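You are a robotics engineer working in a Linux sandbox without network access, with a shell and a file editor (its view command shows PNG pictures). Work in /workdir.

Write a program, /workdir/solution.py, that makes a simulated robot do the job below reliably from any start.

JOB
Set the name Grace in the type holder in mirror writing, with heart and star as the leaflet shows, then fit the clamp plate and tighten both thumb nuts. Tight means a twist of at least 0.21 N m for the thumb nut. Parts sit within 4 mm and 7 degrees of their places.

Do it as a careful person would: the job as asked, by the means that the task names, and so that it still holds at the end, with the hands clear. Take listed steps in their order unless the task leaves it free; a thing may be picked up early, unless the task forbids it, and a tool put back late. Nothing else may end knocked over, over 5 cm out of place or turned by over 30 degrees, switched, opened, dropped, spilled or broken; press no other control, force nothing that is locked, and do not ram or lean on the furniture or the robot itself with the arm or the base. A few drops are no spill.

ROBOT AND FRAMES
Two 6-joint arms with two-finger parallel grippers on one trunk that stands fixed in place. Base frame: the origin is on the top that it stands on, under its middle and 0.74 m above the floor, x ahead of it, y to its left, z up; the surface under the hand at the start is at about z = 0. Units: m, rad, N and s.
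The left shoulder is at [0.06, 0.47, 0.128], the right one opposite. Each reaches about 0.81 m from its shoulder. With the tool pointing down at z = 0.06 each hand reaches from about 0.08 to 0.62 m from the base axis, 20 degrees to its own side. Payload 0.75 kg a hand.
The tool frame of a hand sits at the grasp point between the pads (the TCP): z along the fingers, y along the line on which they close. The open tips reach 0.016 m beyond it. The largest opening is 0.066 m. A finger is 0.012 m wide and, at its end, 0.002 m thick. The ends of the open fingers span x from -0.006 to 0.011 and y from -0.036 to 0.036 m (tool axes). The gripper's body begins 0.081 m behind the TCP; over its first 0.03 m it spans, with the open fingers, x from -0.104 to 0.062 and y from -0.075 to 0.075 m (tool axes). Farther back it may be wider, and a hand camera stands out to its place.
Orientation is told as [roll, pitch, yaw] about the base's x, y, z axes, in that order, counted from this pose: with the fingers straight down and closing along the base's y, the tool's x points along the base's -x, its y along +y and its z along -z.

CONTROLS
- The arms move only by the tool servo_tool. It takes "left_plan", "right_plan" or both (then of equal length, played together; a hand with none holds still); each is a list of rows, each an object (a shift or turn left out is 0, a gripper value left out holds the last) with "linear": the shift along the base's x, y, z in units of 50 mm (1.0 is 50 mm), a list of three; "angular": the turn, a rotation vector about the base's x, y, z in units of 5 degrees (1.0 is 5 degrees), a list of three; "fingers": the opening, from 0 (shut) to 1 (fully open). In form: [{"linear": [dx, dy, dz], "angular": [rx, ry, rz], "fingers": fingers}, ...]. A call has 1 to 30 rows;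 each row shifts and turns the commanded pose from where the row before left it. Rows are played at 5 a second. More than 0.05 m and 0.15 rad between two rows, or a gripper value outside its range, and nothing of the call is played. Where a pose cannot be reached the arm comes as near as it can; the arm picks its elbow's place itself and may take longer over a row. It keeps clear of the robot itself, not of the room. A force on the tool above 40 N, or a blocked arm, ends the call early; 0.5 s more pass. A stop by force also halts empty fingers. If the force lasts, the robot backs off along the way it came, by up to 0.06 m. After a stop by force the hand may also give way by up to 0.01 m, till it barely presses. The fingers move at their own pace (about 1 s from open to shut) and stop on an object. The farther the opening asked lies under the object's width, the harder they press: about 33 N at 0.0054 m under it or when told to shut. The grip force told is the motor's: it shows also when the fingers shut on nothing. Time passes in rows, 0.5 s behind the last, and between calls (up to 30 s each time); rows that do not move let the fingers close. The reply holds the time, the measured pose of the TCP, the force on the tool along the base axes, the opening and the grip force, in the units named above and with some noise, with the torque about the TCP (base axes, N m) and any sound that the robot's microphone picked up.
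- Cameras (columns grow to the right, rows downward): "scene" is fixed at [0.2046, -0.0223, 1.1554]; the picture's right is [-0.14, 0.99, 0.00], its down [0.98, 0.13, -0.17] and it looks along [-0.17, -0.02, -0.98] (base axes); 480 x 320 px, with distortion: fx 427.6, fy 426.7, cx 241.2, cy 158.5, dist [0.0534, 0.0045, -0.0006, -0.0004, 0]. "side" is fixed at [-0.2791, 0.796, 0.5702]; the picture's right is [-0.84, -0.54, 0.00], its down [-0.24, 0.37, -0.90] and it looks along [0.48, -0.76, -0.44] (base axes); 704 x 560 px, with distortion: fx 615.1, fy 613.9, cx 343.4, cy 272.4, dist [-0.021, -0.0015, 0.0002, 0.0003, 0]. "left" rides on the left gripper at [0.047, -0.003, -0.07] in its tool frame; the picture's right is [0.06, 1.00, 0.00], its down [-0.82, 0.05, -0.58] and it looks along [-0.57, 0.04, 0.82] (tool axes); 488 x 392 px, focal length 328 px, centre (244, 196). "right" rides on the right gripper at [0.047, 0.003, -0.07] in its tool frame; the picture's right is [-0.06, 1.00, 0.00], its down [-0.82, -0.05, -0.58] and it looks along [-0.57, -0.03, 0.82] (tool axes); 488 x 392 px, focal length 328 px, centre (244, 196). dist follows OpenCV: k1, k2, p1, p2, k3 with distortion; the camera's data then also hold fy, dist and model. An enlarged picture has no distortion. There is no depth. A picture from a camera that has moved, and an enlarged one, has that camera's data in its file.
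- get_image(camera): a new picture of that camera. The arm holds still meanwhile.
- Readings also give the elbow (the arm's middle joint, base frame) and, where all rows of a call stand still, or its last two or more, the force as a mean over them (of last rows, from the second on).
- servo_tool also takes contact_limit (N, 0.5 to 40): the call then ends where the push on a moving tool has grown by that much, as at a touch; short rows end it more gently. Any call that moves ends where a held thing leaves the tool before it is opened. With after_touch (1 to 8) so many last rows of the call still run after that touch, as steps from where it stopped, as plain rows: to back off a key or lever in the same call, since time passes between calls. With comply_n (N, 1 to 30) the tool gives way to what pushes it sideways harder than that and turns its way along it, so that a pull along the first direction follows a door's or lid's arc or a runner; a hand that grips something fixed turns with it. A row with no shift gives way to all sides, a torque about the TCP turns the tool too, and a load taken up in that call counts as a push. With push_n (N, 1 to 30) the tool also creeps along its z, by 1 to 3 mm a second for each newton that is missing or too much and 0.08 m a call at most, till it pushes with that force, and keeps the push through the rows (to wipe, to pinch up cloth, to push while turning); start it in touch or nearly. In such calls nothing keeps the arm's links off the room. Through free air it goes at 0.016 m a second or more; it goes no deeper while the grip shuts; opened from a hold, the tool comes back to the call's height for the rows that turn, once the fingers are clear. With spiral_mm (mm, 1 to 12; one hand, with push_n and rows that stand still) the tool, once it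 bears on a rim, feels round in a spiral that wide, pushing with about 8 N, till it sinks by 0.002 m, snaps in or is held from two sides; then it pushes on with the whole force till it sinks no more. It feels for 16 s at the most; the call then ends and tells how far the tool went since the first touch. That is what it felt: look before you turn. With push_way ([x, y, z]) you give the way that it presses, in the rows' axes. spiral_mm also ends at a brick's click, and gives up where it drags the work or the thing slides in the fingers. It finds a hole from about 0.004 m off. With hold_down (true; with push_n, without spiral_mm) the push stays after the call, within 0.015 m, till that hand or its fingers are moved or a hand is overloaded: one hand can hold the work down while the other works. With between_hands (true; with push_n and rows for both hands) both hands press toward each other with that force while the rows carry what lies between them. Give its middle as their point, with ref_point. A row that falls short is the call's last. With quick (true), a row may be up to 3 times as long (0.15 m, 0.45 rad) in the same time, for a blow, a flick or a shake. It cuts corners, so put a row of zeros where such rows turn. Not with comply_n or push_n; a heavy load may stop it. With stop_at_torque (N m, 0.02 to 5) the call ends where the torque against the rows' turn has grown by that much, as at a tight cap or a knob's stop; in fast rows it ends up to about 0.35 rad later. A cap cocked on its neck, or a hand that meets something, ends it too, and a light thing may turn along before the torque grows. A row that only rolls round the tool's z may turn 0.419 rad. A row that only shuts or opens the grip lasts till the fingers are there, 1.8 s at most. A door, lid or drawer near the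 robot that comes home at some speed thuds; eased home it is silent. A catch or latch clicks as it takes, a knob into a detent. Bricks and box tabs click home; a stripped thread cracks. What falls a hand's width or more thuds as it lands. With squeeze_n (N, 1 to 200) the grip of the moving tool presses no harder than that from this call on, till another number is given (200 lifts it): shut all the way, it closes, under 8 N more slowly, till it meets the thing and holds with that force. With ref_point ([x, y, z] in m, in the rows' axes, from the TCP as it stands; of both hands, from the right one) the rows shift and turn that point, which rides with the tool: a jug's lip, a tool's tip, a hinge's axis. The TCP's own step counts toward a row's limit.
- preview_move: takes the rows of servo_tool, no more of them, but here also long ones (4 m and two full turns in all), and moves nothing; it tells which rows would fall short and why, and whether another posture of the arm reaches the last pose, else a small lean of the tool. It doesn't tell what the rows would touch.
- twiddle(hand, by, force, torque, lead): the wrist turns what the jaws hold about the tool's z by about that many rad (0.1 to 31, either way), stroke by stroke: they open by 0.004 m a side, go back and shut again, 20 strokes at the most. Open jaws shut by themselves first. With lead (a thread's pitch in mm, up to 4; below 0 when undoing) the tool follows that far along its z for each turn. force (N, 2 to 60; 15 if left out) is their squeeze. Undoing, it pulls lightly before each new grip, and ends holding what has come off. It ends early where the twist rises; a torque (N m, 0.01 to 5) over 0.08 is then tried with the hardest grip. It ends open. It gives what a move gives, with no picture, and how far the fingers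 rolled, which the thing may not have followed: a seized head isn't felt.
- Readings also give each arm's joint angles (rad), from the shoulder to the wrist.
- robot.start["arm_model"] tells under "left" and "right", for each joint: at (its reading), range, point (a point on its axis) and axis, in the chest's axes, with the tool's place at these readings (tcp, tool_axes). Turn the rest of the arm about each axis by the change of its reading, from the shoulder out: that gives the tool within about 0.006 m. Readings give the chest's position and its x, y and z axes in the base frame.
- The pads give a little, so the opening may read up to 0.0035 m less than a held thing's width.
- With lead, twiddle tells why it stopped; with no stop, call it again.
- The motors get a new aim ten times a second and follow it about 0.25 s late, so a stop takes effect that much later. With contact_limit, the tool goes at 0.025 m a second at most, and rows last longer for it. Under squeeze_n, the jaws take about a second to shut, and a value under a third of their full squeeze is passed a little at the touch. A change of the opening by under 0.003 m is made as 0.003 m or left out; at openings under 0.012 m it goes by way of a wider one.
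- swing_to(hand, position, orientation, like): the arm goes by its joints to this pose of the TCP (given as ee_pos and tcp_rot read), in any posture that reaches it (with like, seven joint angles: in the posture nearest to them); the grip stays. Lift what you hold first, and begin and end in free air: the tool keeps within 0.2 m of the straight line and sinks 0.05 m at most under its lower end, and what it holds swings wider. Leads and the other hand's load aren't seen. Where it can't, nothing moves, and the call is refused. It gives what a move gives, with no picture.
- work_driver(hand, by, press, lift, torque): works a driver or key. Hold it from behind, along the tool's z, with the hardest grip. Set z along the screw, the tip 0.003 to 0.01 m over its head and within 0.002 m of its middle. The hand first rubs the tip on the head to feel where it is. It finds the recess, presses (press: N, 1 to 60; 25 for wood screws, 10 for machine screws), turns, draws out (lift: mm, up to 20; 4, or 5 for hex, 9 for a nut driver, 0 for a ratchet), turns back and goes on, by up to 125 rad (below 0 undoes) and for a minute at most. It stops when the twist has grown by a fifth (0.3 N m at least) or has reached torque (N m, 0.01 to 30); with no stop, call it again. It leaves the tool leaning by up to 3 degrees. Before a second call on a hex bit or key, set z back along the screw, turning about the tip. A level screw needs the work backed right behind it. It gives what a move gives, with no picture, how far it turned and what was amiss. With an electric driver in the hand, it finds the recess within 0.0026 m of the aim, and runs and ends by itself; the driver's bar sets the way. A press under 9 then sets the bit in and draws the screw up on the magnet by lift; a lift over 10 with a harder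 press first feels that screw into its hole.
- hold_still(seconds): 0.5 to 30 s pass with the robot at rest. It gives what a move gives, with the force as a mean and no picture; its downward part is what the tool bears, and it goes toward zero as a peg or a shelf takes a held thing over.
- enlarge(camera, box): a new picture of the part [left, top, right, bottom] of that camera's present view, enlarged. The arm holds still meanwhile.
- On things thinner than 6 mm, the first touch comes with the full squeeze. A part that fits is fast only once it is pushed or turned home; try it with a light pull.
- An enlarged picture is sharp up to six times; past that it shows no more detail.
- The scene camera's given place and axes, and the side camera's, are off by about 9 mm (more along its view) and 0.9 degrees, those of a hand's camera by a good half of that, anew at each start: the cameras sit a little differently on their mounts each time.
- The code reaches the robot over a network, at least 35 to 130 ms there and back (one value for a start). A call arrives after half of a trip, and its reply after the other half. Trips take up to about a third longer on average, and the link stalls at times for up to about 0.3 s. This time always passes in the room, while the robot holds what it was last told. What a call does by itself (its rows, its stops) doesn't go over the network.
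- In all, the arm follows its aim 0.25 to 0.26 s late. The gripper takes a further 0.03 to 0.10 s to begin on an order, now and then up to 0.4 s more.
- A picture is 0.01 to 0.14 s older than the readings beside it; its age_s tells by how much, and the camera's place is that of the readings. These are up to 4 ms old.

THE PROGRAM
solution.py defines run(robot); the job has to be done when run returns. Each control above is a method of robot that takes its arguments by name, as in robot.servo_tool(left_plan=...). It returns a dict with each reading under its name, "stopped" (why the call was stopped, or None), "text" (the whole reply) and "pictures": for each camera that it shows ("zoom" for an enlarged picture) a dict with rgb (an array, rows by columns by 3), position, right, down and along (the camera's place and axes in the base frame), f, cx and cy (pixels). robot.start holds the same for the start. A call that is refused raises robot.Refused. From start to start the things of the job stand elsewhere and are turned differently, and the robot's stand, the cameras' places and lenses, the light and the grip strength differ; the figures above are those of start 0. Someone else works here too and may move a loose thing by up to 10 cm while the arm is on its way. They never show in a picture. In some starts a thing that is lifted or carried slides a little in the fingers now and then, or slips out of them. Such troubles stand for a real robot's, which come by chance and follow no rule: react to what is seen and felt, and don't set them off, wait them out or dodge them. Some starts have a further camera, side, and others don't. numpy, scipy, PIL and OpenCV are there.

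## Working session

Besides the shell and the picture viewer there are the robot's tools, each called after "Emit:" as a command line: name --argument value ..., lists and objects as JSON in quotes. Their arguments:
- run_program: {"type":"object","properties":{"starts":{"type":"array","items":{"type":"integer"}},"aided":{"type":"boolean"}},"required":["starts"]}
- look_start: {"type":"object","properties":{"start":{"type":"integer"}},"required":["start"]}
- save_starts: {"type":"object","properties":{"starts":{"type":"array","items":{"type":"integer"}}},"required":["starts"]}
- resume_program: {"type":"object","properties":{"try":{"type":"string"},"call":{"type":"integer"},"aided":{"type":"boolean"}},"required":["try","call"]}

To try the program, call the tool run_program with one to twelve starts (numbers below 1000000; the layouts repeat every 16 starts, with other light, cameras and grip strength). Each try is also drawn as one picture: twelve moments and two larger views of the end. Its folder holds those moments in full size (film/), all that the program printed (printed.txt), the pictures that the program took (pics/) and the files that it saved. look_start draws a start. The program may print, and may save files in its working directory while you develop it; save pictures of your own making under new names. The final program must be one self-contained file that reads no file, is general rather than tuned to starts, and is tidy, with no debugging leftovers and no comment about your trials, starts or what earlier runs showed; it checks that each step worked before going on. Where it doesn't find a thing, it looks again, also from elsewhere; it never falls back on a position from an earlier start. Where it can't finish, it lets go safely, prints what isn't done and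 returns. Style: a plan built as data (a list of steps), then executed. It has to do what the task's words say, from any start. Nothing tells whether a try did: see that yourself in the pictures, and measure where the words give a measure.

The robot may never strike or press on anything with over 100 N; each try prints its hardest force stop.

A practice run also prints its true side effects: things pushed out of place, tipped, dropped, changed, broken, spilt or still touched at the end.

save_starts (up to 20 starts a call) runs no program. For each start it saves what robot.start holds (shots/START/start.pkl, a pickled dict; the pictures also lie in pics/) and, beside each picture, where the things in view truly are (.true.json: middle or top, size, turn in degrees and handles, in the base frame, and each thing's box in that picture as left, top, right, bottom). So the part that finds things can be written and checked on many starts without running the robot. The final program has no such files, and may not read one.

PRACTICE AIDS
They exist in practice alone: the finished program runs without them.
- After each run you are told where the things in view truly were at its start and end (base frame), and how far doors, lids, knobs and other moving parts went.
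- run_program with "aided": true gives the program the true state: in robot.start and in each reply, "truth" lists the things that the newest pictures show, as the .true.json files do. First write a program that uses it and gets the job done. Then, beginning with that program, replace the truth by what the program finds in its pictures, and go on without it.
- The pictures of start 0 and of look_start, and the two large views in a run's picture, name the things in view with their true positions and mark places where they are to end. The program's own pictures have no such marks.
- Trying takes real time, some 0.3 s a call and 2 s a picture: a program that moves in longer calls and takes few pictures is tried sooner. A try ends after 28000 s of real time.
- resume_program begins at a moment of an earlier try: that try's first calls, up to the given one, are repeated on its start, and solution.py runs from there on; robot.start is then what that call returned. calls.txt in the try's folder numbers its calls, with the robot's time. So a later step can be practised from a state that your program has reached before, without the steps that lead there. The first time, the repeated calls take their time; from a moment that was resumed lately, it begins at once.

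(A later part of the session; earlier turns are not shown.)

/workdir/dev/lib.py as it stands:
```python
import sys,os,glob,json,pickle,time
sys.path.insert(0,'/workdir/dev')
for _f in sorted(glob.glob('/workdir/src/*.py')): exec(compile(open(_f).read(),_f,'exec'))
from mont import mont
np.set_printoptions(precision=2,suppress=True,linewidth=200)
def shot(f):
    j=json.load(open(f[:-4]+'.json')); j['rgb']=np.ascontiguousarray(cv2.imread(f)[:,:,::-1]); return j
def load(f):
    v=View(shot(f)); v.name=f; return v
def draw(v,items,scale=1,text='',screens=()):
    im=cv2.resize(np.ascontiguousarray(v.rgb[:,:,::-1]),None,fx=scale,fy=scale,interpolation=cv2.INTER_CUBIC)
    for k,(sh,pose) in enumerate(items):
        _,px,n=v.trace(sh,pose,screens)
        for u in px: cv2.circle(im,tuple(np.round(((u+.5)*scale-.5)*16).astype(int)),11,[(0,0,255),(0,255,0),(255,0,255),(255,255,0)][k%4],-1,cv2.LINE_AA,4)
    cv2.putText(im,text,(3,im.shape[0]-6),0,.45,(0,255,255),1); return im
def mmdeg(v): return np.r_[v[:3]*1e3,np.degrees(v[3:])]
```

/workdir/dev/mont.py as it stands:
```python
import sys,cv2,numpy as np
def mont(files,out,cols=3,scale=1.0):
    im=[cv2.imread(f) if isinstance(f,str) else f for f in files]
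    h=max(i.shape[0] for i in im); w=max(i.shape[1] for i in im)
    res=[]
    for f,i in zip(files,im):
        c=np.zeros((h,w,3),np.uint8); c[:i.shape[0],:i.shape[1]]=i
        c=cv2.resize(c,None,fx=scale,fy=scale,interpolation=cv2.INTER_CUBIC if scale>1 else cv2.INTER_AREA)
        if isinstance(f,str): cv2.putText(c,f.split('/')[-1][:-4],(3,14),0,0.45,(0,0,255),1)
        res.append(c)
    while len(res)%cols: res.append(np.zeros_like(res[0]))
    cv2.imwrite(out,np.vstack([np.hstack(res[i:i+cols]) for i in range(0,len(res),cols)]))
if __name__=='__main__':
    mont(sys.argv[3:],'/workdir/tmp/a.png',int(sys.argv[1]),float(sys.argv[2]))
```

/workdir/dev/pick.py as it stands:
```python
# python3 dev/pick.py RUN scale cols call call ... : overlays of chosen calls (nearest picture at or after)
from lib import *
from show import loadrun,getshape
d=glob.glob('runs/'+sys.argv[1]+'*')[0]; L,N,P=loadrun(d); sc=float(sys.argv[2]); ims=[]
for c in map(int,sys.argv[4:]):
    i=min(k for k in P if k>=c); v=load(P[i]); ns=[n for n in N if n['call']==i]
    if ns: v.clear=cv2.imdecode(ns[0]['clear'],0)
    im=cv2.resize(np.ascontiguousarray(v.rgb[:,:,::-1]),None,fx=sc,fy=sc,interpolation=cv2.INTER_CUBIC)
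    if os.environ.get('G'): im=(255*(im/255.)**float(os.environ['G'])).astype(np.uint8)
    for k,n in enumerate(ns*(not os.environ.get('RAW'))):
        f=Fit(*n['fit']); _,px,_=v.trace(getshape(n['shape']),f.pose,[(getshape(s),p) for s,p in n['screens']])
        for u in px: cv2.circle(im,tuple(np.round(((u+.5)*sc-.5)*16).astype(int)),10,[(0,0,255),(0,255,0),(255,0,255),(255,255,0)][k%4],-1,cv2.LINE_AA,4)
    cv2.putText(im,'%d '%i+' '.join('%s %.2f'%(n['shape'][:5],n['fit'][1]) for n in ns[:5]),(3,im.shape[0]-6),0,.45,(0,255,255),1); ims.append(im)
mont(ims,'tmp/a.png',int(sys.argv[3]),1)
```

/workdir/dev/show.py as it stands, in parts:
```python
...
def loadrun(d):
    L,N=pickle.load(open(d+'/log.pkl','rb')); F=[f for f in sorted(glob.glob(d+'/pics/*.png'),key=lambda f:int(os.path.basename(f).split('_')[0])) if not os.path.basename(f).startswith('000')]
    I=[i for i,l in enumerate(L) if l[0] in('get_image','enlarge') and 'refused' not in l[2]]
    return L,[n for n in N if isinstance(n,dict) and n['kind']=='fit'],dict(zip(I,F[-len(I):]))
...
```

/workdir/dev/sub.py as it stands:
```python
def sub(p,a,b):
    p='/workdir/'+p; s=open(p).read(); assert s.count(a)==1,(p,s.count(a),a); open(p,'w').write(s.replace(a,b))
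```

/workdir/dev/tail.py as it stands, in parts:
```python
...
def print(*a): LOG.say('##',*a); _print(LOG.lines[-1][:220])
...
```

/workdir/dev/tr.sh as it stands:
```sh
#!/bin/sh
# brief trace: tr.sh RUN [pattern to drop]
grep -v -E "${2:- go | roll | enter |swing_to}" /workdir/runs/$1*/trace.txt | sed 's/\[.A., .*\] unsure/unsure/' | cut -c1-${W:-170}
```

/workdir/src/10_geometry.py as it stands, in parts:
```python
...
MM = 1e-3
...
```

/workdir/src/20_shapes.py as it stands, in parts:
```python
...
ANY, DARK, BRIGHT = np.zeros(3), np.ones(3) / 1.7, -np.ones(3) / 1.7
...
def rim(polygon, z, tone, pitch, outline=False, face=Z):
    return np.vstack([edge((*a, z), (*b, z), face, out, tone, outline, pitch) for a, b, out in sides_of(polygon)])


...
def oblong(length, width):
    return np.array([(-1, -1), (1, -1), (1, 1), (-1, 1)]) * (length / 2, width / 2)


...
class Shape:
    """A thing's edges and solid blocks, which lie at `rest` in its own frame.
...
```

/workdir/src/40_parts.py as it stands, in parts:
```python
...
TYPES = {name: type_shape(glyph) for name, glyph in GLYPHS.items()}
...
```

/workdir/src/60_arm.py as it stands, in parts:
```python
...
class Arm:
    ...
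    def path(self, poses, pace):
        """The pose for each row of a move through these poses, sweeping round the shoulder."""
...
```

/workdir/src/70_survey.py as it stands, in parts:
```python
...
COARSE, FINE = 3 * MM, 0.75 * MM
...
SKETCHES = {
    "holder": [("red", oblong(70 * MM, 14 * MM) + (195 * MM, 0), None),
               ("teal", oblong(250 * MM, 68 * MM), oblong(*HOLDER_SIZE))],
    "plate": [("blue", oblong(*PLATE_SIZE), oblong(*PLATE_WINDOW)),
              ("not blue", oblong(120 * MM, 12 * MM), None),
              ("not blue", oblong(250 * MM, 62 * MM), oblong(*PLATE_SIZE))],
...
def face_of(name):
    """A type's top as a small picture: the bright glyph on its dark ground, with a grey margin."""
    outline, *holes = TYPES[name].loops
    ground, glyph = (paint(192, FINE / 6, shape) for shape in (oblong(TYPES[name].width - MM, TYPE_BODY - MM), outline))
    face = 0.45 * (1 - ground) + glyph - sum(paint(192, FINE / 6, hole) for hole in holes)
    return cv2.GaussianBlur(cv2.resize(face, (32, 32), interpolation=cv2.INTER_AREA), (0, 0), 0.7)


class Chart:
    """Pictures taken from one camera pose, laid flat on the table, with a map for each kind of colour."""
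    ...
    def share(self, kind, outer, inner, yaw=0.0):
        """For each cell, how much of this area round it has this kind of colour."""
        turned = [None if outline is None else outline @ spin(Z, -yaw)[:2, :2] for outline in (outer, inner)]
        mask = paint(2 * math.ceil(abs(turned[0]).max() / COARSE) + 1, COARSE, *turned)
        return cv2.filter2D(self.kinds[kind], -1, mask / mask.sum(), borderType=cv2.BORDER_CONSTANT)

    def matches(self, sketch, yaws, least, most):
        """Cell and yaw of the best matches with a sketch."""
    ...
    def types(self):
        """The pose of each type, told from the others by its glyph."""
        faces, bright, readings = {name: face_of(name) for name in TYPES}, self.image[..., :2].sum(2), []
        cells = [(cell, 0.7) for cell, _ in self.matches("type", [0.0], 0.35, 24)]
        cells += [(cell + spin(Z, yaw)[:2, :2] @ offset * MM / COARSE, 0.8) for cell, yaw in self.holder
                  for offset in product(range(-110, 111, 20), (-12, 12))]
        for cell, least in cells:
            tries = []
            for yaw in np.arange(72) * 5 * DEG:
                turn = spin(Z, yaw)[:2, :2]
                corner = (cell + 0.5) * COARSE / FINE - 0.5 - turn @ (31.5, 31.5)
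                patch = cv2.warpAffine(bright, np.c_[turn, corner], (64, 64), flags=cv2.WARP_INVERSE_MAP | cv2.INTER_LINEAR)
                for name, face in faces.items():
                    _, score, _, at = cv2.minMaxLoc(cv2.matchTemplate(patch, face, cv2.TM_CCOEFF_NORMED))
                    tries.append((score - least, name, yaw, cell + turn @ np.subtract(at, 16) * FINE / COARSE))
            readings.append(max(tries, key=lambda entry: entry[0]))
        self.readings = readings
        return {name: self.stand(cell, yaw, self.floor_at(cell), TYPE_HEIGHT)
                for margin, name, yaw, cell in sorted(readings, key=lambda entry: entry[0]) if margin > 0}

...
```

```bash
cd /workdir; W=220 dev/tr.sh 043_start119 | sed -n '/STEP set the type C/,/STEP set the type A/p'; echo; dev/tr.sh 043_start127 xxx | sed -n '/STEP set the type star/,/STEP set the type E/p' | head -20;  dev/tr.sh 043_start127 " roll " | sed -n '/STEP screw on the near/,/enter/p'
```

```text
139 t178 STEP set the type C
139 t178   pick right C False [  0.   0.   0.   0. 180.   0.] 0.0323
156 t199   pick left C True [ -1.1   0.  -26.9   0.    0.2   0. ] 0.0203
163 t212   put_down left [1.6, -3.3, -0.5]
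166 t218 ## set the type C: C is not where it was
196 t237   take_in unsure set() room 0.055 [array([ 0.16, -0.01]), array([0.39, 0.35])] he0.94 K0.92 G0.90 R0.86 A0.86 st0.84 B0.83 st0.75 E0.69 he0.60 he0.59
221 t254   take_in unsure set() room 0.055 [array([ 0.16, -0.01]), array([0.39, 0.35])] he0.96 K0.93 G0.88 R0.86 A0.86 st0.85 B0.83 st0.75 E0.69 he0.59 he0.55
234 t275   take_in unsure set() room 0.055 [array([ 0.16, -0.01]), array([0.39, 0.35])] E0.90 he0.90 he0.90 E0.90 he0.59 he0.59 he0.54 he0.54 he0.53 he0.53 he0.50
247 t289   take_in unsure set() room 0.055 [array([ 0.16, -0.01]), array([0.39, 0.35])] he0.89 K0.79 st0.77 B0.72 st0.65 A0.63 he0.57 he0.55 A0.53 he0.51 he0.51
260 t304   take_in unsure set() room 0.055 [array([ 0.16, -0.01]), array([0.39, 0.35])] C0.68 he0.58 he0.57 he0.56 he0.52 he0.52 he0.52 he0.52 he0.51 he0.50 he0.49
273 t319   take_in unsure set() room 0.055 [array([ 0.16, -0.01]), array([0.39, 0.35])] R0.85 G0.81 he0.75 A0.69 B0.65 he0.60 he0.56 he0.55 C0.54 he0.53 he0.52
286 t334   take_in unsure set() room 0.055 [array([ 0.16, -0.01]), array([0.39, 0.35])] he0.66 he0.56 he0.55 he0.51 he0.51 he0.51 he0.49 K0.49 he0.49 he0.49 he0.47
286 t334 ## set the type C: cannot find C
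315 t357   take_in unsure set() room 0.055 [array([ 0.16, -0.01]), array([0.39, 0.35])] he0.94 K0.92 G0.90 R0.86 A0.86 st0.84 B0.83 st0.75 E0.69 he0.60 he0.60
340 t374   take_in unsure set() room 0.055 [array([ 0.16, -0.01]), array([0.39, 0.35])] he0.95 K0.92 G0.88 R0.86 A0.86 st0.85 B0.83 st0.75 E0.69 he0.60 he0.55
353 t394   take_in unsure set() room 0.055 [array([ 0.16, -0.01]), array([0.39, 0.35])] A0.90 A0.90 E0.90 E0.90 he0.59 he0.58 he0.54 he0.54 he0.54 he0.53 he0.51
366 t409   take_in unsure set() room 0.055 [array([ 0.16, -0.01]), array([0.39, 0.35])] K0.82 st0.77 he0.76 B0.72 st0.67 A0.63 he0.57 he0.57 he0.54 he0.53 A0.52
379 t423   take_in unsure set() room 0.055 [array([ 0.16, -0.01]), array([0.39, 0.35])] he0.58 he0.55 he0.54 he0.52 he0.51 he0.50 he0.50 he0.47 he0.45 he0.45 he0.44
392 t438   take_in unsure set() room 0.055 [array([ 0.16, -0.01]), array([0.39, 0.35])] R0.86 G0.81 A0.77 he0.76 B0.67 he0.59 K0.56 he0.56 he0.55 he0.54 he0.49
405 t452   take_in unsure set() room 0.055 [array([ 0.16, -0.01]), array([0.39, 0.35])] he0.64 he0.56 he0.54 he0.53 he0.51 he0.51 he0.51 he0.49 he0.48 C0.46 he0.46
405 t452 ## set the type C: cannot find C
434 t476   take_in unsure set() room 0.055 [array([ 0.16, -0.01]), array([0.39, 0.35])] he0.94 K0.92 G0.88 R0.86 A0.86 st0.85 B0.83 st0.75 E0.69 he0.60 he0.60
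459 t493   take_in unsure set() room 0.055 [array([ 0.16, -0.01]), array([0.39, 0.35])] he0.95 K0.93 G0.88 R0.86 A0.86 st0.84 B0.83 st0.75 E0.69 he0.60 he0.55
472 t514   take_in unsure set() room 0.055 [array([ 0.16, -0.01]), array([0.39, 0.35])] A0.90 B0.90 C0.90 C0.90 he0.64 he0.56 he0.55 he0.55 he0.54 he0.51 he0.49
477 t535 ## set the type C: C is not where it was
507 t556   take_in unsure set() room 0.055 [array([ 0.16, -0.01]), array([0.39, 0.35])] he0.94 K0.92 G0.88 C0.87 R0.86 A0.86 st0.84 B0.83 st0.75 E0.69 he0.59
509 t571   pick right C False [  0.   0.   0.   0. 180.   0.] 0.04
512 t577   pick left C False [  0.   0.   0.   0. 180.   0.] 0.066
514 t577   pick right C False [  0.   0.   0.   0. 180.   0.] 0.04
518 t577   pick left C False [  0.   0.   0.   0. 180.   0.] 0.066
532 t596   pick right C True [  0.3  -0.  -29.5   0.3 -19.6   0.2] 0.0203
541 t614   put_down right [0.3, 0.8, -0.1]
551 t627   pick right C True [  -0.7   -0.1  -29.2   -1.     0.3 -180. ] 0.0203
553 t632   hover C0.91 HO0.84 st0.99 E0.00 rowX [-53.8 -35.8]
573 t649   check C [ 0.4  0.8 -1.   0.1  0.   0. ] C0.80
573 t649 STEP set the type A

31 t35 STEP set the type star
37 t47   go r star [-1.   0.  44.8] miss [ 0.7 -3.5 -5.7 -0.4 -0.5  0.1] F [1.3, 5.5, 1.0] st0.75
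39 t48   go r star [-1.   0.  44.8] miss [-1.3 -0.3  1.1 -0.2  0.   0.1] F [-0.7, -2.0, -1.4] st0.83
41 t50   go r star [-1.   0.  28.2] miss [ 0.2  0.2  2.6  0.1  0.2 -0. ] F [1.9, 4.7, 0.6] st0.78
43 t52   go r star [-1.   0.  28.2] miss [ 0.5 -0.3  2.8 -0.  -0.1 -0. ] F [-0.5, -5.4, -2.1] st0.82
45 t53   go r star [-1.   0.  28.2] miss [ 0.4 -0.5 -1.   0.  -0.  -0. ] F [1.7, 5.8, 0.0] st0.82
47 t55 ## set the type star: the fingers did not close on star
56 t65   go r star [-1.   0.  44.8] miss [-0.2 -2.5  2.8  0.   0.2  0.1] F [-0.1, -0.1, -1.2] st0.82
58 t66   go r star [-1.   0.  44.8] miss [ 0.5 -1.6  0.8 -0.  -0.2  0.2] F [-0.7, -1.6, -1.5] st0.78
60 t68   go r star [-1.   0.  28.2] miss [ 1.1 -2.2  0.9 -0.1 -0.1  0. ] F [-1.2, -2.5, -0.1] st0.80
62 t69   go r star [-1.   0.  28.2] miss [-0.5 -0.4  0.9 -0.  -0.   0. ] F [-1.2, -2.7, 0.3] st0.88
65 t72   pick right star True [ -2.2  -0.1 -29.3  -1.1  -0.4 180. ] 0.0202
67 t76   hover st0.83 HO0.88 rowX []
69 t77   go r holder [-41.3   0.   21. ] miss [ 0.9 -0.3  0.8 -0.2 -0.2  0.1] F [1.6, 3.7, -1.3] st0.84 HO0.84
71 t79   go r holder [-43.3   0.    7. ] miss [-0.1 -0.1  6.3  0.5  0.6  0. ] F [0.1, -0.7, 0.0] st0.84 HO0.82
73 t80   go r holder [-43.3   0.    7. ] miss [ 1.  -0.9  0.6 -0.1 -0.2 -0. ] F [-0.5, -0.9, -1.7] st0.81 HO0.80
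73 t80   enter [-47.3   0.    0. ]
75 t82   go r holder [-47.3   0.    2. ] miss [ 1.  -0.8 -0.8 -0.1 -0.3  0.1] F [0.6, 0.6, -1.7] st0.81 HO0.82
77 t83   go r holder [-47.3   0.    2. ] miss [ 0.4 -0.4 -0.2 -0.2 -0.1  0. ] F [-0.7, 0.3, -0.9] st0.81 HO0.90
79 t85   go r holder [-47.3   0.   -4.7] miss [-0.1 -0.4 -0.   0.1  0.1  0.1] F [1.2, 0.9, -1.4] st0.78 st0.79 HO0.80
646 t752 STEP screw on the near nut
651 t757   go r near nut [ 0.5  0.2 37.7] miss [ 1.6 -0.1  1.4 -0.3 -0.4 -0.7] F [2.1, 2.3, -0.5] NU0.89
653 t759   go r near nut [ 0.5  0.2 19.7] miss [-0.3 -0.2  4.2 -0.4 -0.5 -0.1] F [1.5, 1.9, 1.4] NU0.93
655 t760   go r near nut [ 0.5  0.2 19.7] miss [-0.3 -0.4  3.6 -0.3 -0.2 -0.2] F [0.3, 0.7, 2.9] NU0.95
657 t762   go r near nut [ 0.5  0.2 19.7] miss [-0.1 -0.3  3.6 -0.3 -0.3  0.1] F [4.4, 1.4, 5.4] NU0.91
659 t763   go r near nut [ 0.5  0.2 19.7] miss [-0.1 -0.3  3.7 -0.3 -0.2  0. ] F [1.8, -1.6, 6.5] NU0.90
661 t764   go r near nut [ 0.5  0.2 19.7] miss [-0.1 -0.6  3.6 -0.4 -0.3 -0. ] F [1.6, -1.2, 16.4] NU0.91
667 t776   drag near nut [0.99 0.13 0.  ] [[1.0, 2.7, -0.2], [0.1, -0.5, 9.3], [-1.6, -0.5, 0.9], [0.0, -0.1, -1.1]]
667 t776 ## screw on the near nut: the fingers had no room round near nut
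695 t796   take_in unsure {'near nut'} room 0.054 [array([ 0.15, -0.05]), array([0.38, 0.3 ])] B0.95 K0.94 he0.78 st0.73 R0.70 st0.70 R0.68 he0.68 A0.67 C0.65 st0.62
700 t818   inspect near nut [ 314. -183.    1.    1.   -1.  -82.] {'NUT': (0.98, 0.97, 0.99), ' rim': (0.52, 0.51, 0.52), 'head': (0.65, 0.65, 0.64)}
706 t833   go r near nut [-0.5  0.  37.8] miss [-0.6 -0.7  0.2  0.3 -0.2  0.1] F [0.2, 0.4, -0.1] NU0.92
708 t835   go r near nut [-0.5  0.  19.8] miss [-0.5 -0.5  4.1  0.4  0.2  0.3] F [-1.3, -2.1, 10.3] NU0.89
710 t836   go r near nut [-0.5  0.  19.8] miss [-0.4 -0.4  4.   0.5  0.5  0.2] F [-3.7, -4.9, 9.3] NU0.90
712 t837   go r near nut [-0.5  0.  19.8] miss [-0.5 -0.3  3.9  0.4  0.2  0.2] F [-3.5, -5.0, 12.7] NU0.91
718 t849   drag near nut [ 1.   -0.04  0.  ] [[1.1, 1.3, 0.1], [1.1, 0.9, 7.7], [-2.1, -0.5, 1.0], [0.4, 0.9, 0.1]]
718 t849 ## screw on the near nut: the fingers had no room round near nut
746 t868   take_in unsure {'near nut'} room 0.054 [array([ 0.15, -0.05]), array([0.38, 0.3 ])] B0.95 K0.92 he0.77 he0.77 st0.73 R0.71 st0.69 R0.69 E0.65 C0.65 st0.61
751 t890   inspect near nut [ 337. -180.    0.    1.    2.   59.] {'NUT': (0.99, 1.0, 0.97), ' rim': (0.52, 0.52, 0.53), 'head': (0.62, 0.66, 0.58)}
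757 t905   go r near nut [ 0.4  0.3 37.8] miss [-0.5 -1.5 -0.5  0.1  0.5 -0.1] F [2.2, 2.8, 0.4] NU0.95
759 t907   go r near nut [ 0.4  0.3 19.8] miss [-0.9 -0.1  0.3  0.3 -0.2  0.1] F [2.0, 1.1, 0.3] NU0.97
762 t910   pick right near nut True [  0.6  -0.  -19.9  -0.7   1.2 -40.1] 0.0269
764 t915   hover NU1.00 he0.75 G0.86 PL0.61 rowX [-53.6 -35.6 -19.8  -2.2  15.8  33.8  52.8]
766 t917   go r holder [97.5 12.  36. ] miss [-1.7  1.2  3.4  0.4  0.  -0. ] F [1.1, 0.6, 2.1] NU0.99 he0.76 G0.86 PL0.55 ST0.89
768 t918   go r holder [97.5 12.  36. ] miss [ 0.7 -0.5  0.3 -0.  -0.1 -0.1] F [-0.9, -1.0, -0.9] NU1.00 he0.78 G0.86 PL0.33 ST0.89
770 t920   go r holder [99.2  0.  23. ] miss [-0.3  0.8  0.8 -0.  -0.   0. ] F [0.0, -0.9, -0.7] NU1.00 he0.72 G0.82 PL0.71
770 t920   enter [99.2  0.  16. ]
```

```bash
cd /workdir && python3 dev/pick.py 043_start127 1 3 45 649 657 710 755 759; cp tmp/a.png tmp/b.png; ls runs/043_start119/pics | sed -n '120,135p'; grep -n -E "^ *(16[3-9]|17[0-2]) " runs/043_start119/calls.txt | cut -c1-120; python3 - <<'E'
import pickle
L,N=pickle.load(open('runs/043_start127/log.pkl','rb'))
for i in (45,46,47): print(i,L[i][0],L[i][2].get('right_gripper_width'),L[i][2].get('right_gripper_force'),L[i][2].get('text','')[:300])
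E
```

```text
1025_right.png
1028_right.json
1028_right.png
102_right.json
102_right.png
1034_right.json
1034_right.png
1037_right.json
1037_right.png
1042_right.json
1042_right.png
1045_right.json
1045_right.png
1051_right.json
1051_right.png
1056_right.json
163:163 212.2 s servo_tool
164:164 212.3 s preview_move
165:165 217.6 s servo_tool
166:166 217.7 s get_image
167:167 218.9 s servo_tool
168:168 220.4 s servo_tool
169:169 221.2 s servo_tool
170:170 222.6 s servo_tool
171:171 227.9 s servo_tool
172:172 234.6 s servo_tool
45 get_image None None taken
46 servo_tool 0.025 33.0 time: 54.4
left_ee_pos: [0.1922, 0.3145, 0.1201]
left_tcp_rot: [-0.004, 0.0, -0.867]
left_ft_force: [-1.2, 1.4, 0.3]
left_mean force: [-0.45, 0.67, 0.85]
left_ft_torque: [0.06, 0.02, -0.03]
left_gripper_width: 0.0659
left_gripper_force: 0.1
left_joint angles: [0.862, -0.452, 0.0, 2.377, 0.003, 1.216
47 servo_tool 0.04 0.0 time: 55.4
left_ee_pos: [0.1921, 0.3145, 0.1201]
left_tcp_rot: [-0.004, 0.0, -0.867]
left_ft_force: [0.0, 0.8, 0.4]
left_mean force: [-0.45, 0.29, 0.84]
left_ft_torque: [0.06, 0.03, 0.02]
left_gripper_width: 0.0659
left_gripper_force: 0.0
left_joint angles: [0.862, -0.45, 0.0, 2.377, 0.003, 1.216, -
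```

View /workdir/tmp/b.png

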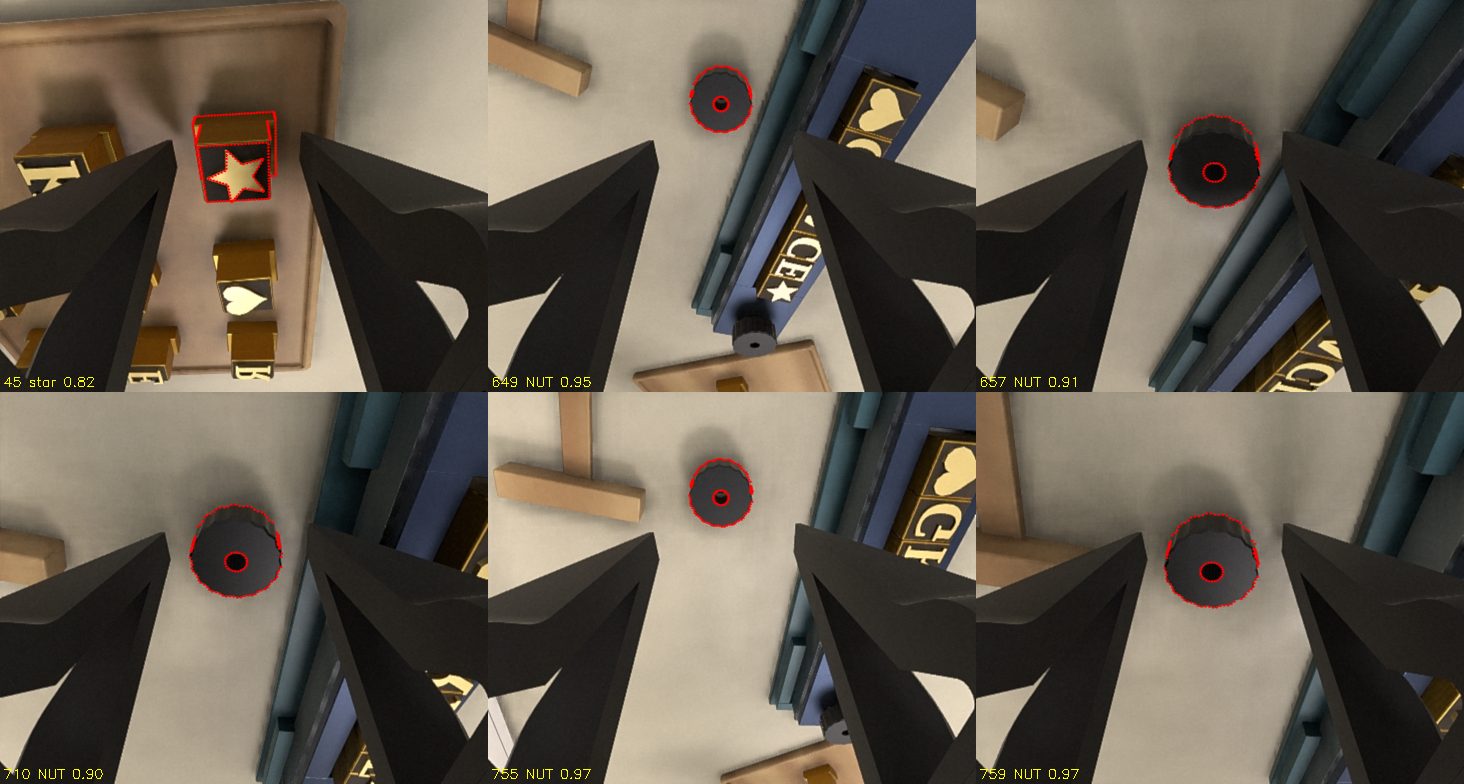

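```bash
cd /workdir && python3 - <<'E'
import pickle
L,N=pickle.load(open('runs/043_start127/log.pkl','rb'))
for i in range(38,66):
    r=L[i][2]; print(i,L[i][0],r.get('right_ee_pos') if 'right_ee_pos' in r else r['pictures'].get('right',{}).get('position'),r.get('right_gripper_width'))
E
python3 dev/pick.py 043_start119 1 3 156 161 166 477 528 530; cp tmp/a.png tmp/b.png; ls runs/043_start119/pics | grep scene | head
```

```text
38 servo_tool [0.183, 0.0401, 0.0504] 0.04
39 get_image [0.2118 0.002  0.1198] None
40 servo_tool [0.1844, 0.0391, 0.0354] 0.04
41 get_image [0.2126 0.0005 0.1049] None
42 servo_tool [0.184, 0.0385, 0.0358] 0.04
43 get_image [0.2126 0.0003 0.1055] None
44 servo_tool [0.1839, 0.0385, 0.0325] 0.04
45 get_image [2.124e-01 1.000e-04 1.017e-01] None
46 servo_tool [0.1839, 0.0378, 0.0304] 0.025
47 servo_tool [0.1839, 0.0377, 0.0304] 0.04
48 servo_tool [0.1839, 0.0377, 0.0305] 0.04
49 servo_tool [0.1839, 0.0376, 0.0305] 0.04
50 servo_tool [0.1839, 0.0376, 0.0305] 0.04
51 servo_tool [0.1835, 0.0376, 0.0594] 0.04
52 preview_move None None
53 servo_tool [0.1828, 0.0397, 0.0928] 0.04
54 get_image [0.2115 0.0018 0.1625] None
55 servo_tool [0.1813, 0.0374, 0.052] 0.04
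56 get_image [ 0.2102 -0.001   0.1215] None
57 servo_tool [0.1827, 0.0371, 0.0502] 0.04
58 get_image [ 0.2111 -0.0009  0.1199] None
59 servo_tool [0.1822, 0.0365, 0.0338] 0.04
60 get_image [ 0.211  -0.0018  0.1036] None
61 servo_tool [0.183, 0.0385, 0.034] 0.04
62 get_image [0.2117 0.0003 0.1036] None
63 servo_tool [0.1828, 0.0399, 0.0339] 0.0202
64 servo_tool [0.1828, 0.0395, 0.0397] 0.0202
65 get_image [0.2112 0.0012 0.1093] None
000_scene.json
000_scene.png
007_scene.json
007_scene.png
202_scene.json
202_scene.png
228_scene.json
228_scene.png
328_scene.json
328_scene.png
```

View /workdir/tmp/b.png

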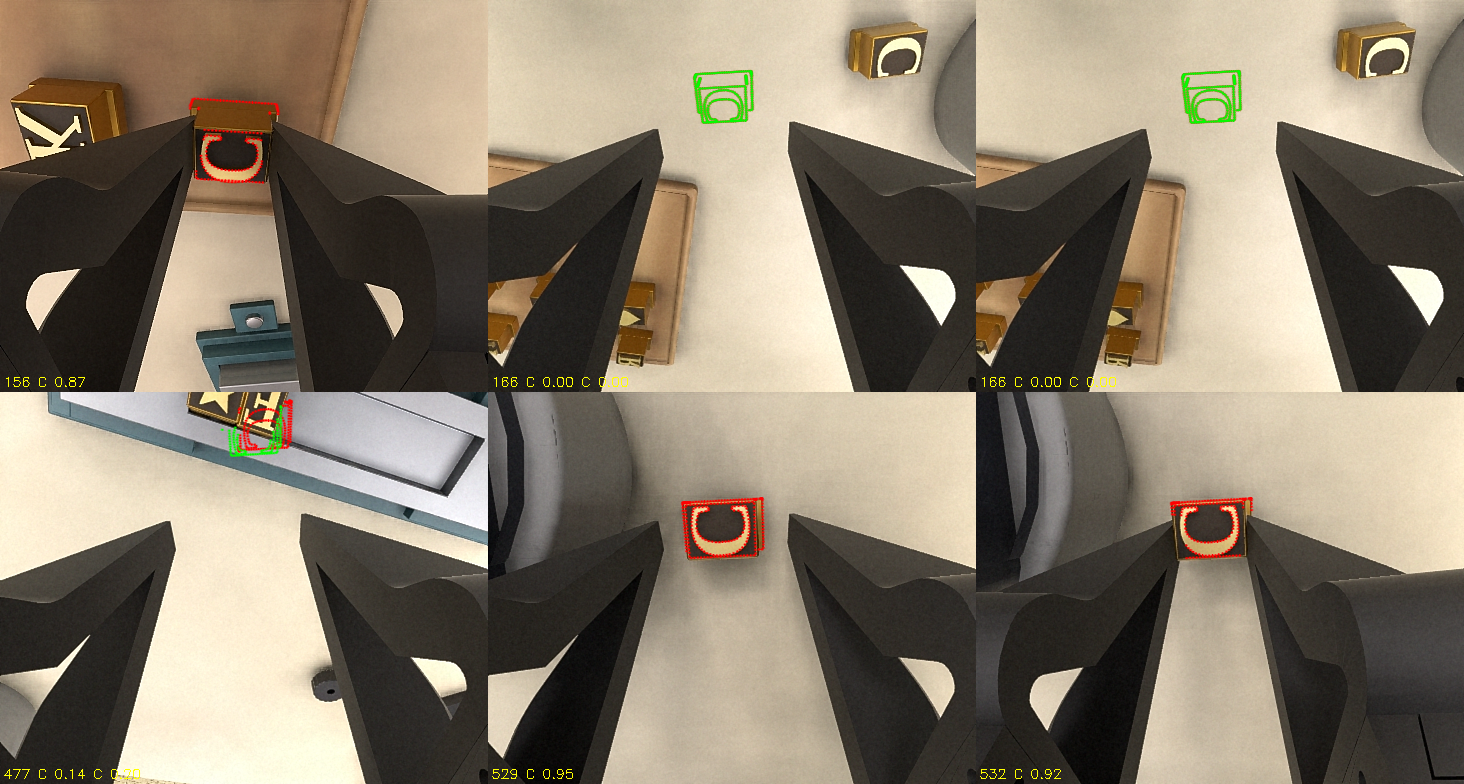

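```bash
cd /workdir && cat dev/s5.py; cat dev/s6.py | head -40
```

```text
# patches, nuts and yard on stored mosaics
from lib import *
from show import loadrun
for d in sorted(sum([glob.glob('runs/'+a+'*') for a in sys.argv[1:]],[])):
    L,N,P=loadrun(d); I=[i for i in P if L[i][0]=='enlarge' and L[i][1]['camera']=='scene']
    for g in np.split(I,np.flatnonzero(np.diff(I)>1)+1)[:2]:
        V=[load(P[i]) for i in g]; ch=Chart(V,V[0].told)
        def sc(k):
            b=np.prod([ch.share(*a,0) for a in SKETCHES[k]],0); o=[]
            for _ in range(4): _,v,_,c=cv2.minMaxLoc(b); o.append('%.2f@%d,%d'%(v,*(ch.place_of(c)[:2]*100))); cv2.circle(b,c,8,0,-1)
            return ' '.join(o)
        y,r=ch.free_spot([np.array([.06,.47,0])],.15); s,q=ch.free_spot([np.array([.06,k,0]) for k in(.47,-.47)],.055)
        print(d[5:],g[0],'B',sc('fallen type')[:24],'| N',sc('nut')[:36],'| FN',sc('fallen nut'),'| yard',y[:2,3],round(r,2),'spot',s[:2,3],round(q,3))
from lib import *
from show import loadrun
for d in sorted(sum([glob.glob('runs/'+a+'*') for a in sys.argv[1:]],[])):
    L,N,P=loadrun(d); I=[i for i in P if L[i][0]=='enlarge' and L[i][1]['camera']=='scene']
    for g in np.split(I,np.flatnonzero(np.diff(I)>1)+1)[:2]:
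        V=[load(P[i]) for i in g]; ch=Chart(V,V[0].told); t=time.time(); T=ch.types()
        b=ch.share('brass',ring(15*MM),None)
        print(d[5:],g[0],round(time.time()-t,1),' '.join('%s%.2f/%.2f'%(r[1][:2],r[0]+.8,b[int(r[3][1]),int(r[3][0])]) for r in sorted(ch.readings[-24:],key=lambda r:-r[0])[:10]))
```

```bash
cd /workdir && cat > dev/s7.py <<'E'
# python3 dev/s7.py RUN x y call call...: chart crops round a place
from lib import *
from show import loadrun
d=glob.glob('runs/'+sys.argv[1]+'*')[0]; L,N,P=loadrun(d); I=[i for i in P if L[i][0]=='enlarge']
G=np.split(I,np.flatnonzero(np.diff(I)>1)+1); x,y=map(float,sys.argv[2:4]); ims=[]
for c in map(int,sys.argv[4:]):
    g=next(g for g in G if g[-1]>=c); V=[load(P[i]) for i in g]; ch=Chart(V,V[0].told); T=ch.types()
    cell=np.array([(x-.2)/COARSE+139.5,y/COARSE+209.5]); u,v=(cell*4).astype(int); cu,cv=cell.astype(int)
    im=np.clip(ch.image[v-120:v+120,u-120:u+120,::-1],0,255).astype(np.uint8)
    b=np.prod([ch.share(*a,0) for a in SKETCHES['type']],0)[cv-30:cv+30,cu-30:cu+30]
    k=np.dstack([ch.kinds[q][cv-30:cv+30,cu-30:cu+30] for q in('black','ground','brass')])*255
    print(c,'type score',b[20:40,20:40].max(),{n:p[:2,3].round(3) for n,p in T.items()})
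    ims+=[cv2.resize(im,(360,360)),cv2.resize(k.astype(np.uint8),(360,360),interpolation=0)]
mont(ims,'tmp/a.png',4,1)
E
python3 dev/s7.py 043_start119 0.1 0.0 196 260 459 507
```

```text
196 type score 0.53065264 {'star': array([ 0.32, -0.14]), 'B': array([0.34, 0.12]), 'A': array([0.35, 0.17]), 'R': array([0.25, 0.2 ]), 'G': array([0.29, 0.13]), 'K': array([0.27, 0.07]), 'heart': array([0.24, 0.14])}
260 type score 0.04185893 {}
459 type score 0.5458141 {'star': array([ 0.32, -0.14]), 'B': array([0.34, 0.12]), 'A': array([0.35, 0.17]), 'R': array([0.25, 0.2 ]), 'G': array([0.29, 0.13]), 'K': array([0.27, 0.07]), 'heart': array([0.24, 0.14])}
507 type score 0.53065264 {'star': array([ 0.32, -0.14]), 'B': array([0.34, 0.12]), 'A': array([0.35, 0.17]), 'R': array([0.25, 0.2 ]), 'G': array([0.29, 0.13]), 'K': array([0.27, 0.07]), 'heart': array([0.24, 0.14])}
```

View /workdir/tmp/a.png

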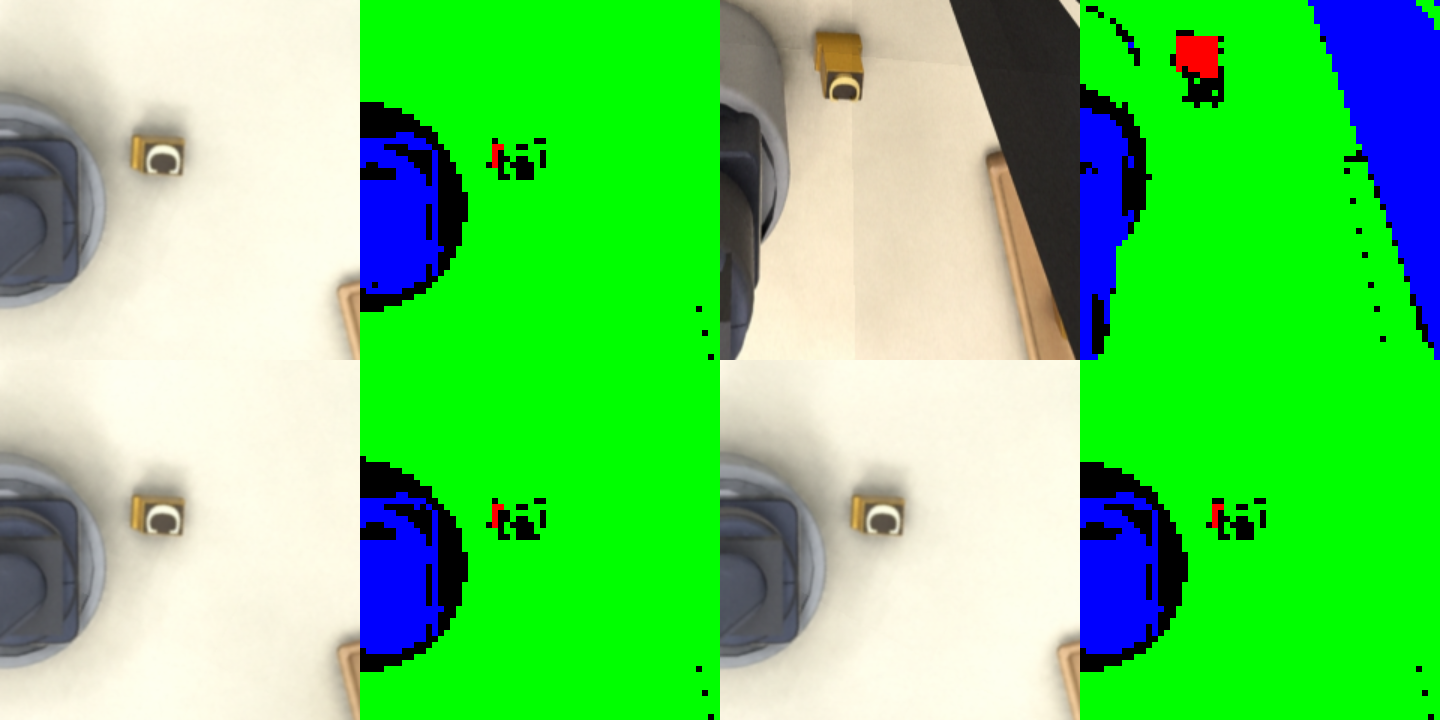

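```bash
cd /workdir && cat > tmp/ed.py <<'E'
import sys; sys.path.insert(0,'dev')
from sub import sub
p='src/70_survey.py'
sub(p,'''self.matches("type", [0.0], 0.35, 24)]''','''self.matches("type", [0.0], 0.3, 90)]''')
sub(p,'''        faces, bright, readings = {name: face_of(name) for name in TYPES}, self.image[..., :2].sum(2), []
''','''        faces, bright, readings = {name: face_of(name) for name in TYPES}, self.image[..., :2].sum(2), []
        dither = np.indices((64, 64), np.float32).sum(0) % 2 * 10
''')
sub(p,'''cv2.matchTemplate(patch, face, cv2''','''cv2.matchTemplate(patch + dither, face, cv2''')
E
python3 tmp/ed.py; cat > dev/s8.py <<'E'
# glyph readings on stored mosaics (first N per run)
from lib import *
from show import loadrun
for d in sorted(sum([glob.glob('runs/'+a+'*') for a in sys.argv[2:]],[])):
    L,N,P=loadrun(d); I=[i for i in P if L[i][0]=='enlarge']
    for g in np.split(I,np.flatnonzero(np.diff(I)>1)+1)[:int(sys.argv[1])]:
        V=[load(P[i]) for i in g]; ch=Chart(V,V[0].told); t=time.time(); T=ch.types()
        print(d[5:],g[0],L[g[0]][1]['camera'],round(time.time()-t,1),len(ch.readings),' '.join('%s%.2f'%(r[1][:2],r[0]+.7) for r in sorted(ch.readings,key=lambda r:-r[0])[:13]))
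E
python3 dev/s8.py 19 043_start119; python3 dev/s8.py 1 043
```

```text
043_start119 6 scene 3.8 114 he0.96 st0.96 K0.91 G0.89 C0.89 R0.88 A0.86 B0.82 E0.81 he0.62 he0.61 he0.60 he0.56
043_start119 175 scene 3.9 114 he0.96 K0.90 C0.89 G0.88 R0.87 A0.85 B0.85 st0.83 st0.76 E0.67 he0.62 he0.60 he0.60
043_start119 200 scene 3.8 114 he0.96 K0.91 C0.89 G0.88 R0.87 A0.85 B0.85 st0.83 st0.76 E0.67 he0.63 he0.61 he0.60
043_start119 226 right 2.4 73 he0.60 he0.60 he0.58 he0.57 he0.55 he0.54 A0.53 he0.52 he0.51 he0.50 he0.50 he0.50 he0.50
043_start119 239 right 2.0 57 he0.89 st0.87 K0.81 E0.71 B0.66 A0.63 he0.60 he0.55 he0.54 he0.54 he0.53 he0.53 he0.52
043_start119 252 right 1.6 49 he0.58 he0.56 he0.55 he0.54 C0.54 he0.52 he0.51 he0.50 he0.50 he0.49 he0.48 he0.48 he0.48
043_start119 265 left 2.3 64 he0.84 st0.82 G0.78 R0.77 A0.73 K0.71 B0.62 he0.60 A0.59 he0.56 he0.54 he0.51 he0.50
043_start119 278 left 1.5 44 he0.61 he0.56 he0.56 B0.56 he0.55 C0.53 he0.50 he0.50 he0.49 he0.49 he0.49 he0.48 he0.48
043_start119 294 scene 3.9 114 he0.96 K0.90 C0.89 G0.88 R0.87 A0.85 st0.83 B0.82 st0.76 E0.67 he0.62 he0.60 he0.60
043_start119 319 scene 3.5 114 he0.96 K0.91 C0.89 G0.88 R0.87 A0.85 B0.85 st0.83 st0.76 E0.67 he0.63 he0.60 he0.60
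043_start119 345 right 2.5 73 he0.60 he0.59 he0.56 he0.56 he0.54 A0.52 he0.52 he0.52 A0.52 he0.52 he0.52 he0.51 he0.51
043_start119 358 right 2.0 58 he0.88 st0.86 K0.80 E0.72 B0.66 A0.62 he0.55 he0.55 he0.54 he0.54 he0.53 he0.53 he0.53
043_start119 371 right 1.9 60 he0.59 he0.59 he0.58 he0.56 he0.54 he0.53 he0.53 C0.53 he0.51 he0.51 he0.50 he0.49 he0.48
043_start119 384 left 2.3 71 he0.83 st0.82 R0.80 G0.77 A0.75 K0.71 E0.69 B0.65 A0.59 he0.59 he0.56 he0.56 he0.55
043_start119 397 left 1.4 45 he0.60 he0.57 he0.56 he0.55 he0.54 he0.52 he0.51 he0.51 he0.50 he0.50 he0.49 he0.49 he0.48
043_start119 413 scene 3.8 114 he0.96 K0.90 C0.89 G0.88 R0.87 A0.85 st0.83 B0.83 st0.76 E0.66 he0.63 he0.60 he0.60
043_start119 438 scene 3.7 114 he0.97 K0.91 C0.89 G0.88 R0.87 A0.85 st0.83 B0.83 st0.76 E0.67 he0.61 he0.60 he0.60
043_start119 464 right 2.5 75 he0.62 he0.58 he0.57 he0.55 he0.54 A0.54 A0.54 he0.52 he0.51 he0.50 he0.50 he0.50 he0.49
043_start119 486 scene 3.8 114 he0.96 K0.90 C0.89 G0.88 R0.87 A0.85 B0.85 st0.83 st0.76 E0.67 he0.63 he0.61 he0.60
043_start118 6 scene 3.9 114 he0.93 st0.92 A0.92 G0.89 B0.89 K0.88 C0.88 R0.86 E0.85 st0.65 he0.60 he0.60 he0.60
043_start119 6 scene 3.7 114 he0.96 st0.96 K0.91 G0.89 C0.89 R0.88 A0.86 B0.82 E0.81 he0.62 he0.61 he0.60 he0.56
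043_start120 6 scene 3.8 114 st0.95 he0.94 K0.89 C0.88 G0.87 A0.84 R0.82 B0.80 E0.77 he0.60 he0.58 he0.57 he0.55
043_start121 6 scene 3.6 114 he0.96 st0.96 K0.94 B0.94 C0.94 G0.93 R0.92 A0.91 E0.90 he0.67 st0.62 he0.61 he0.60
043_start122 6 scene 3.7 114 st0.95 he0.95 K0.90 A0.90 R0.88 C0.87 G0.87 B0.84 E0.82 he0.62 he0.61 he0.60 st0.59
043_start123 6 scene 3.7 114 he0.97 st0.96 G0.94 K0.93 C0.92 R0.92 B0.91 E0.90 A0.90 he0.65 he0.63 he0.63 he0.61
043_start124 6 scene 3.9 114 he0.95 st0.95 K0.89 C0.89 G0.88 R0.87 A0.86 B0.86 E0.78 he0.61 he0.60 he0.59 st0.58
043_start125 6 scene 3.8 114 st0.94 he0.94 K0.86 R0.85 G0.84 C0.83 A0.82 E0.76 B0.76 he0.62 he0.60 he0.58 he0.56
043_start126 6 scene 3.4 114 he0.96 st0.96 C0.93 A0.93 R0.92 K0.92 G0.91 B0.87 E0.84 he0.63 he0.62 he0.61 he0.61
043_start127 6 scene 3.5 114 C0.96 st0.95 he0.95 A0.93 G0.93 B0.92 K0.92 R0.92 E0.88 st0.62 he0.59 he0.58 he0.58
```

```bash
cd /workdir && cat > tmp/cr.py <<'E'
import sys; sys.path.insert(0,'dev')
from lib import *
from show import loadrun
d='runs/043_start127'; L,N,P=loadrun(d); ims=[]
C=Shape([rim(oblong(250*MM,68*MM),-20*MM,ANY,2*MM),rim(oblong(244*MM,61*MM),-10*MM,ANY,2*MM)])
H=[n for n in N if n['shape']=='HOLDER'][:3]
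for n in H:
    v=load(P[n['call']]); ims.append(draw(v,[(C,n['fit'][0])],1.5))
mont(ims,'tmp/a.png',2,1)
E
python3 tmp/cr.py
```

```text
(no output)
```

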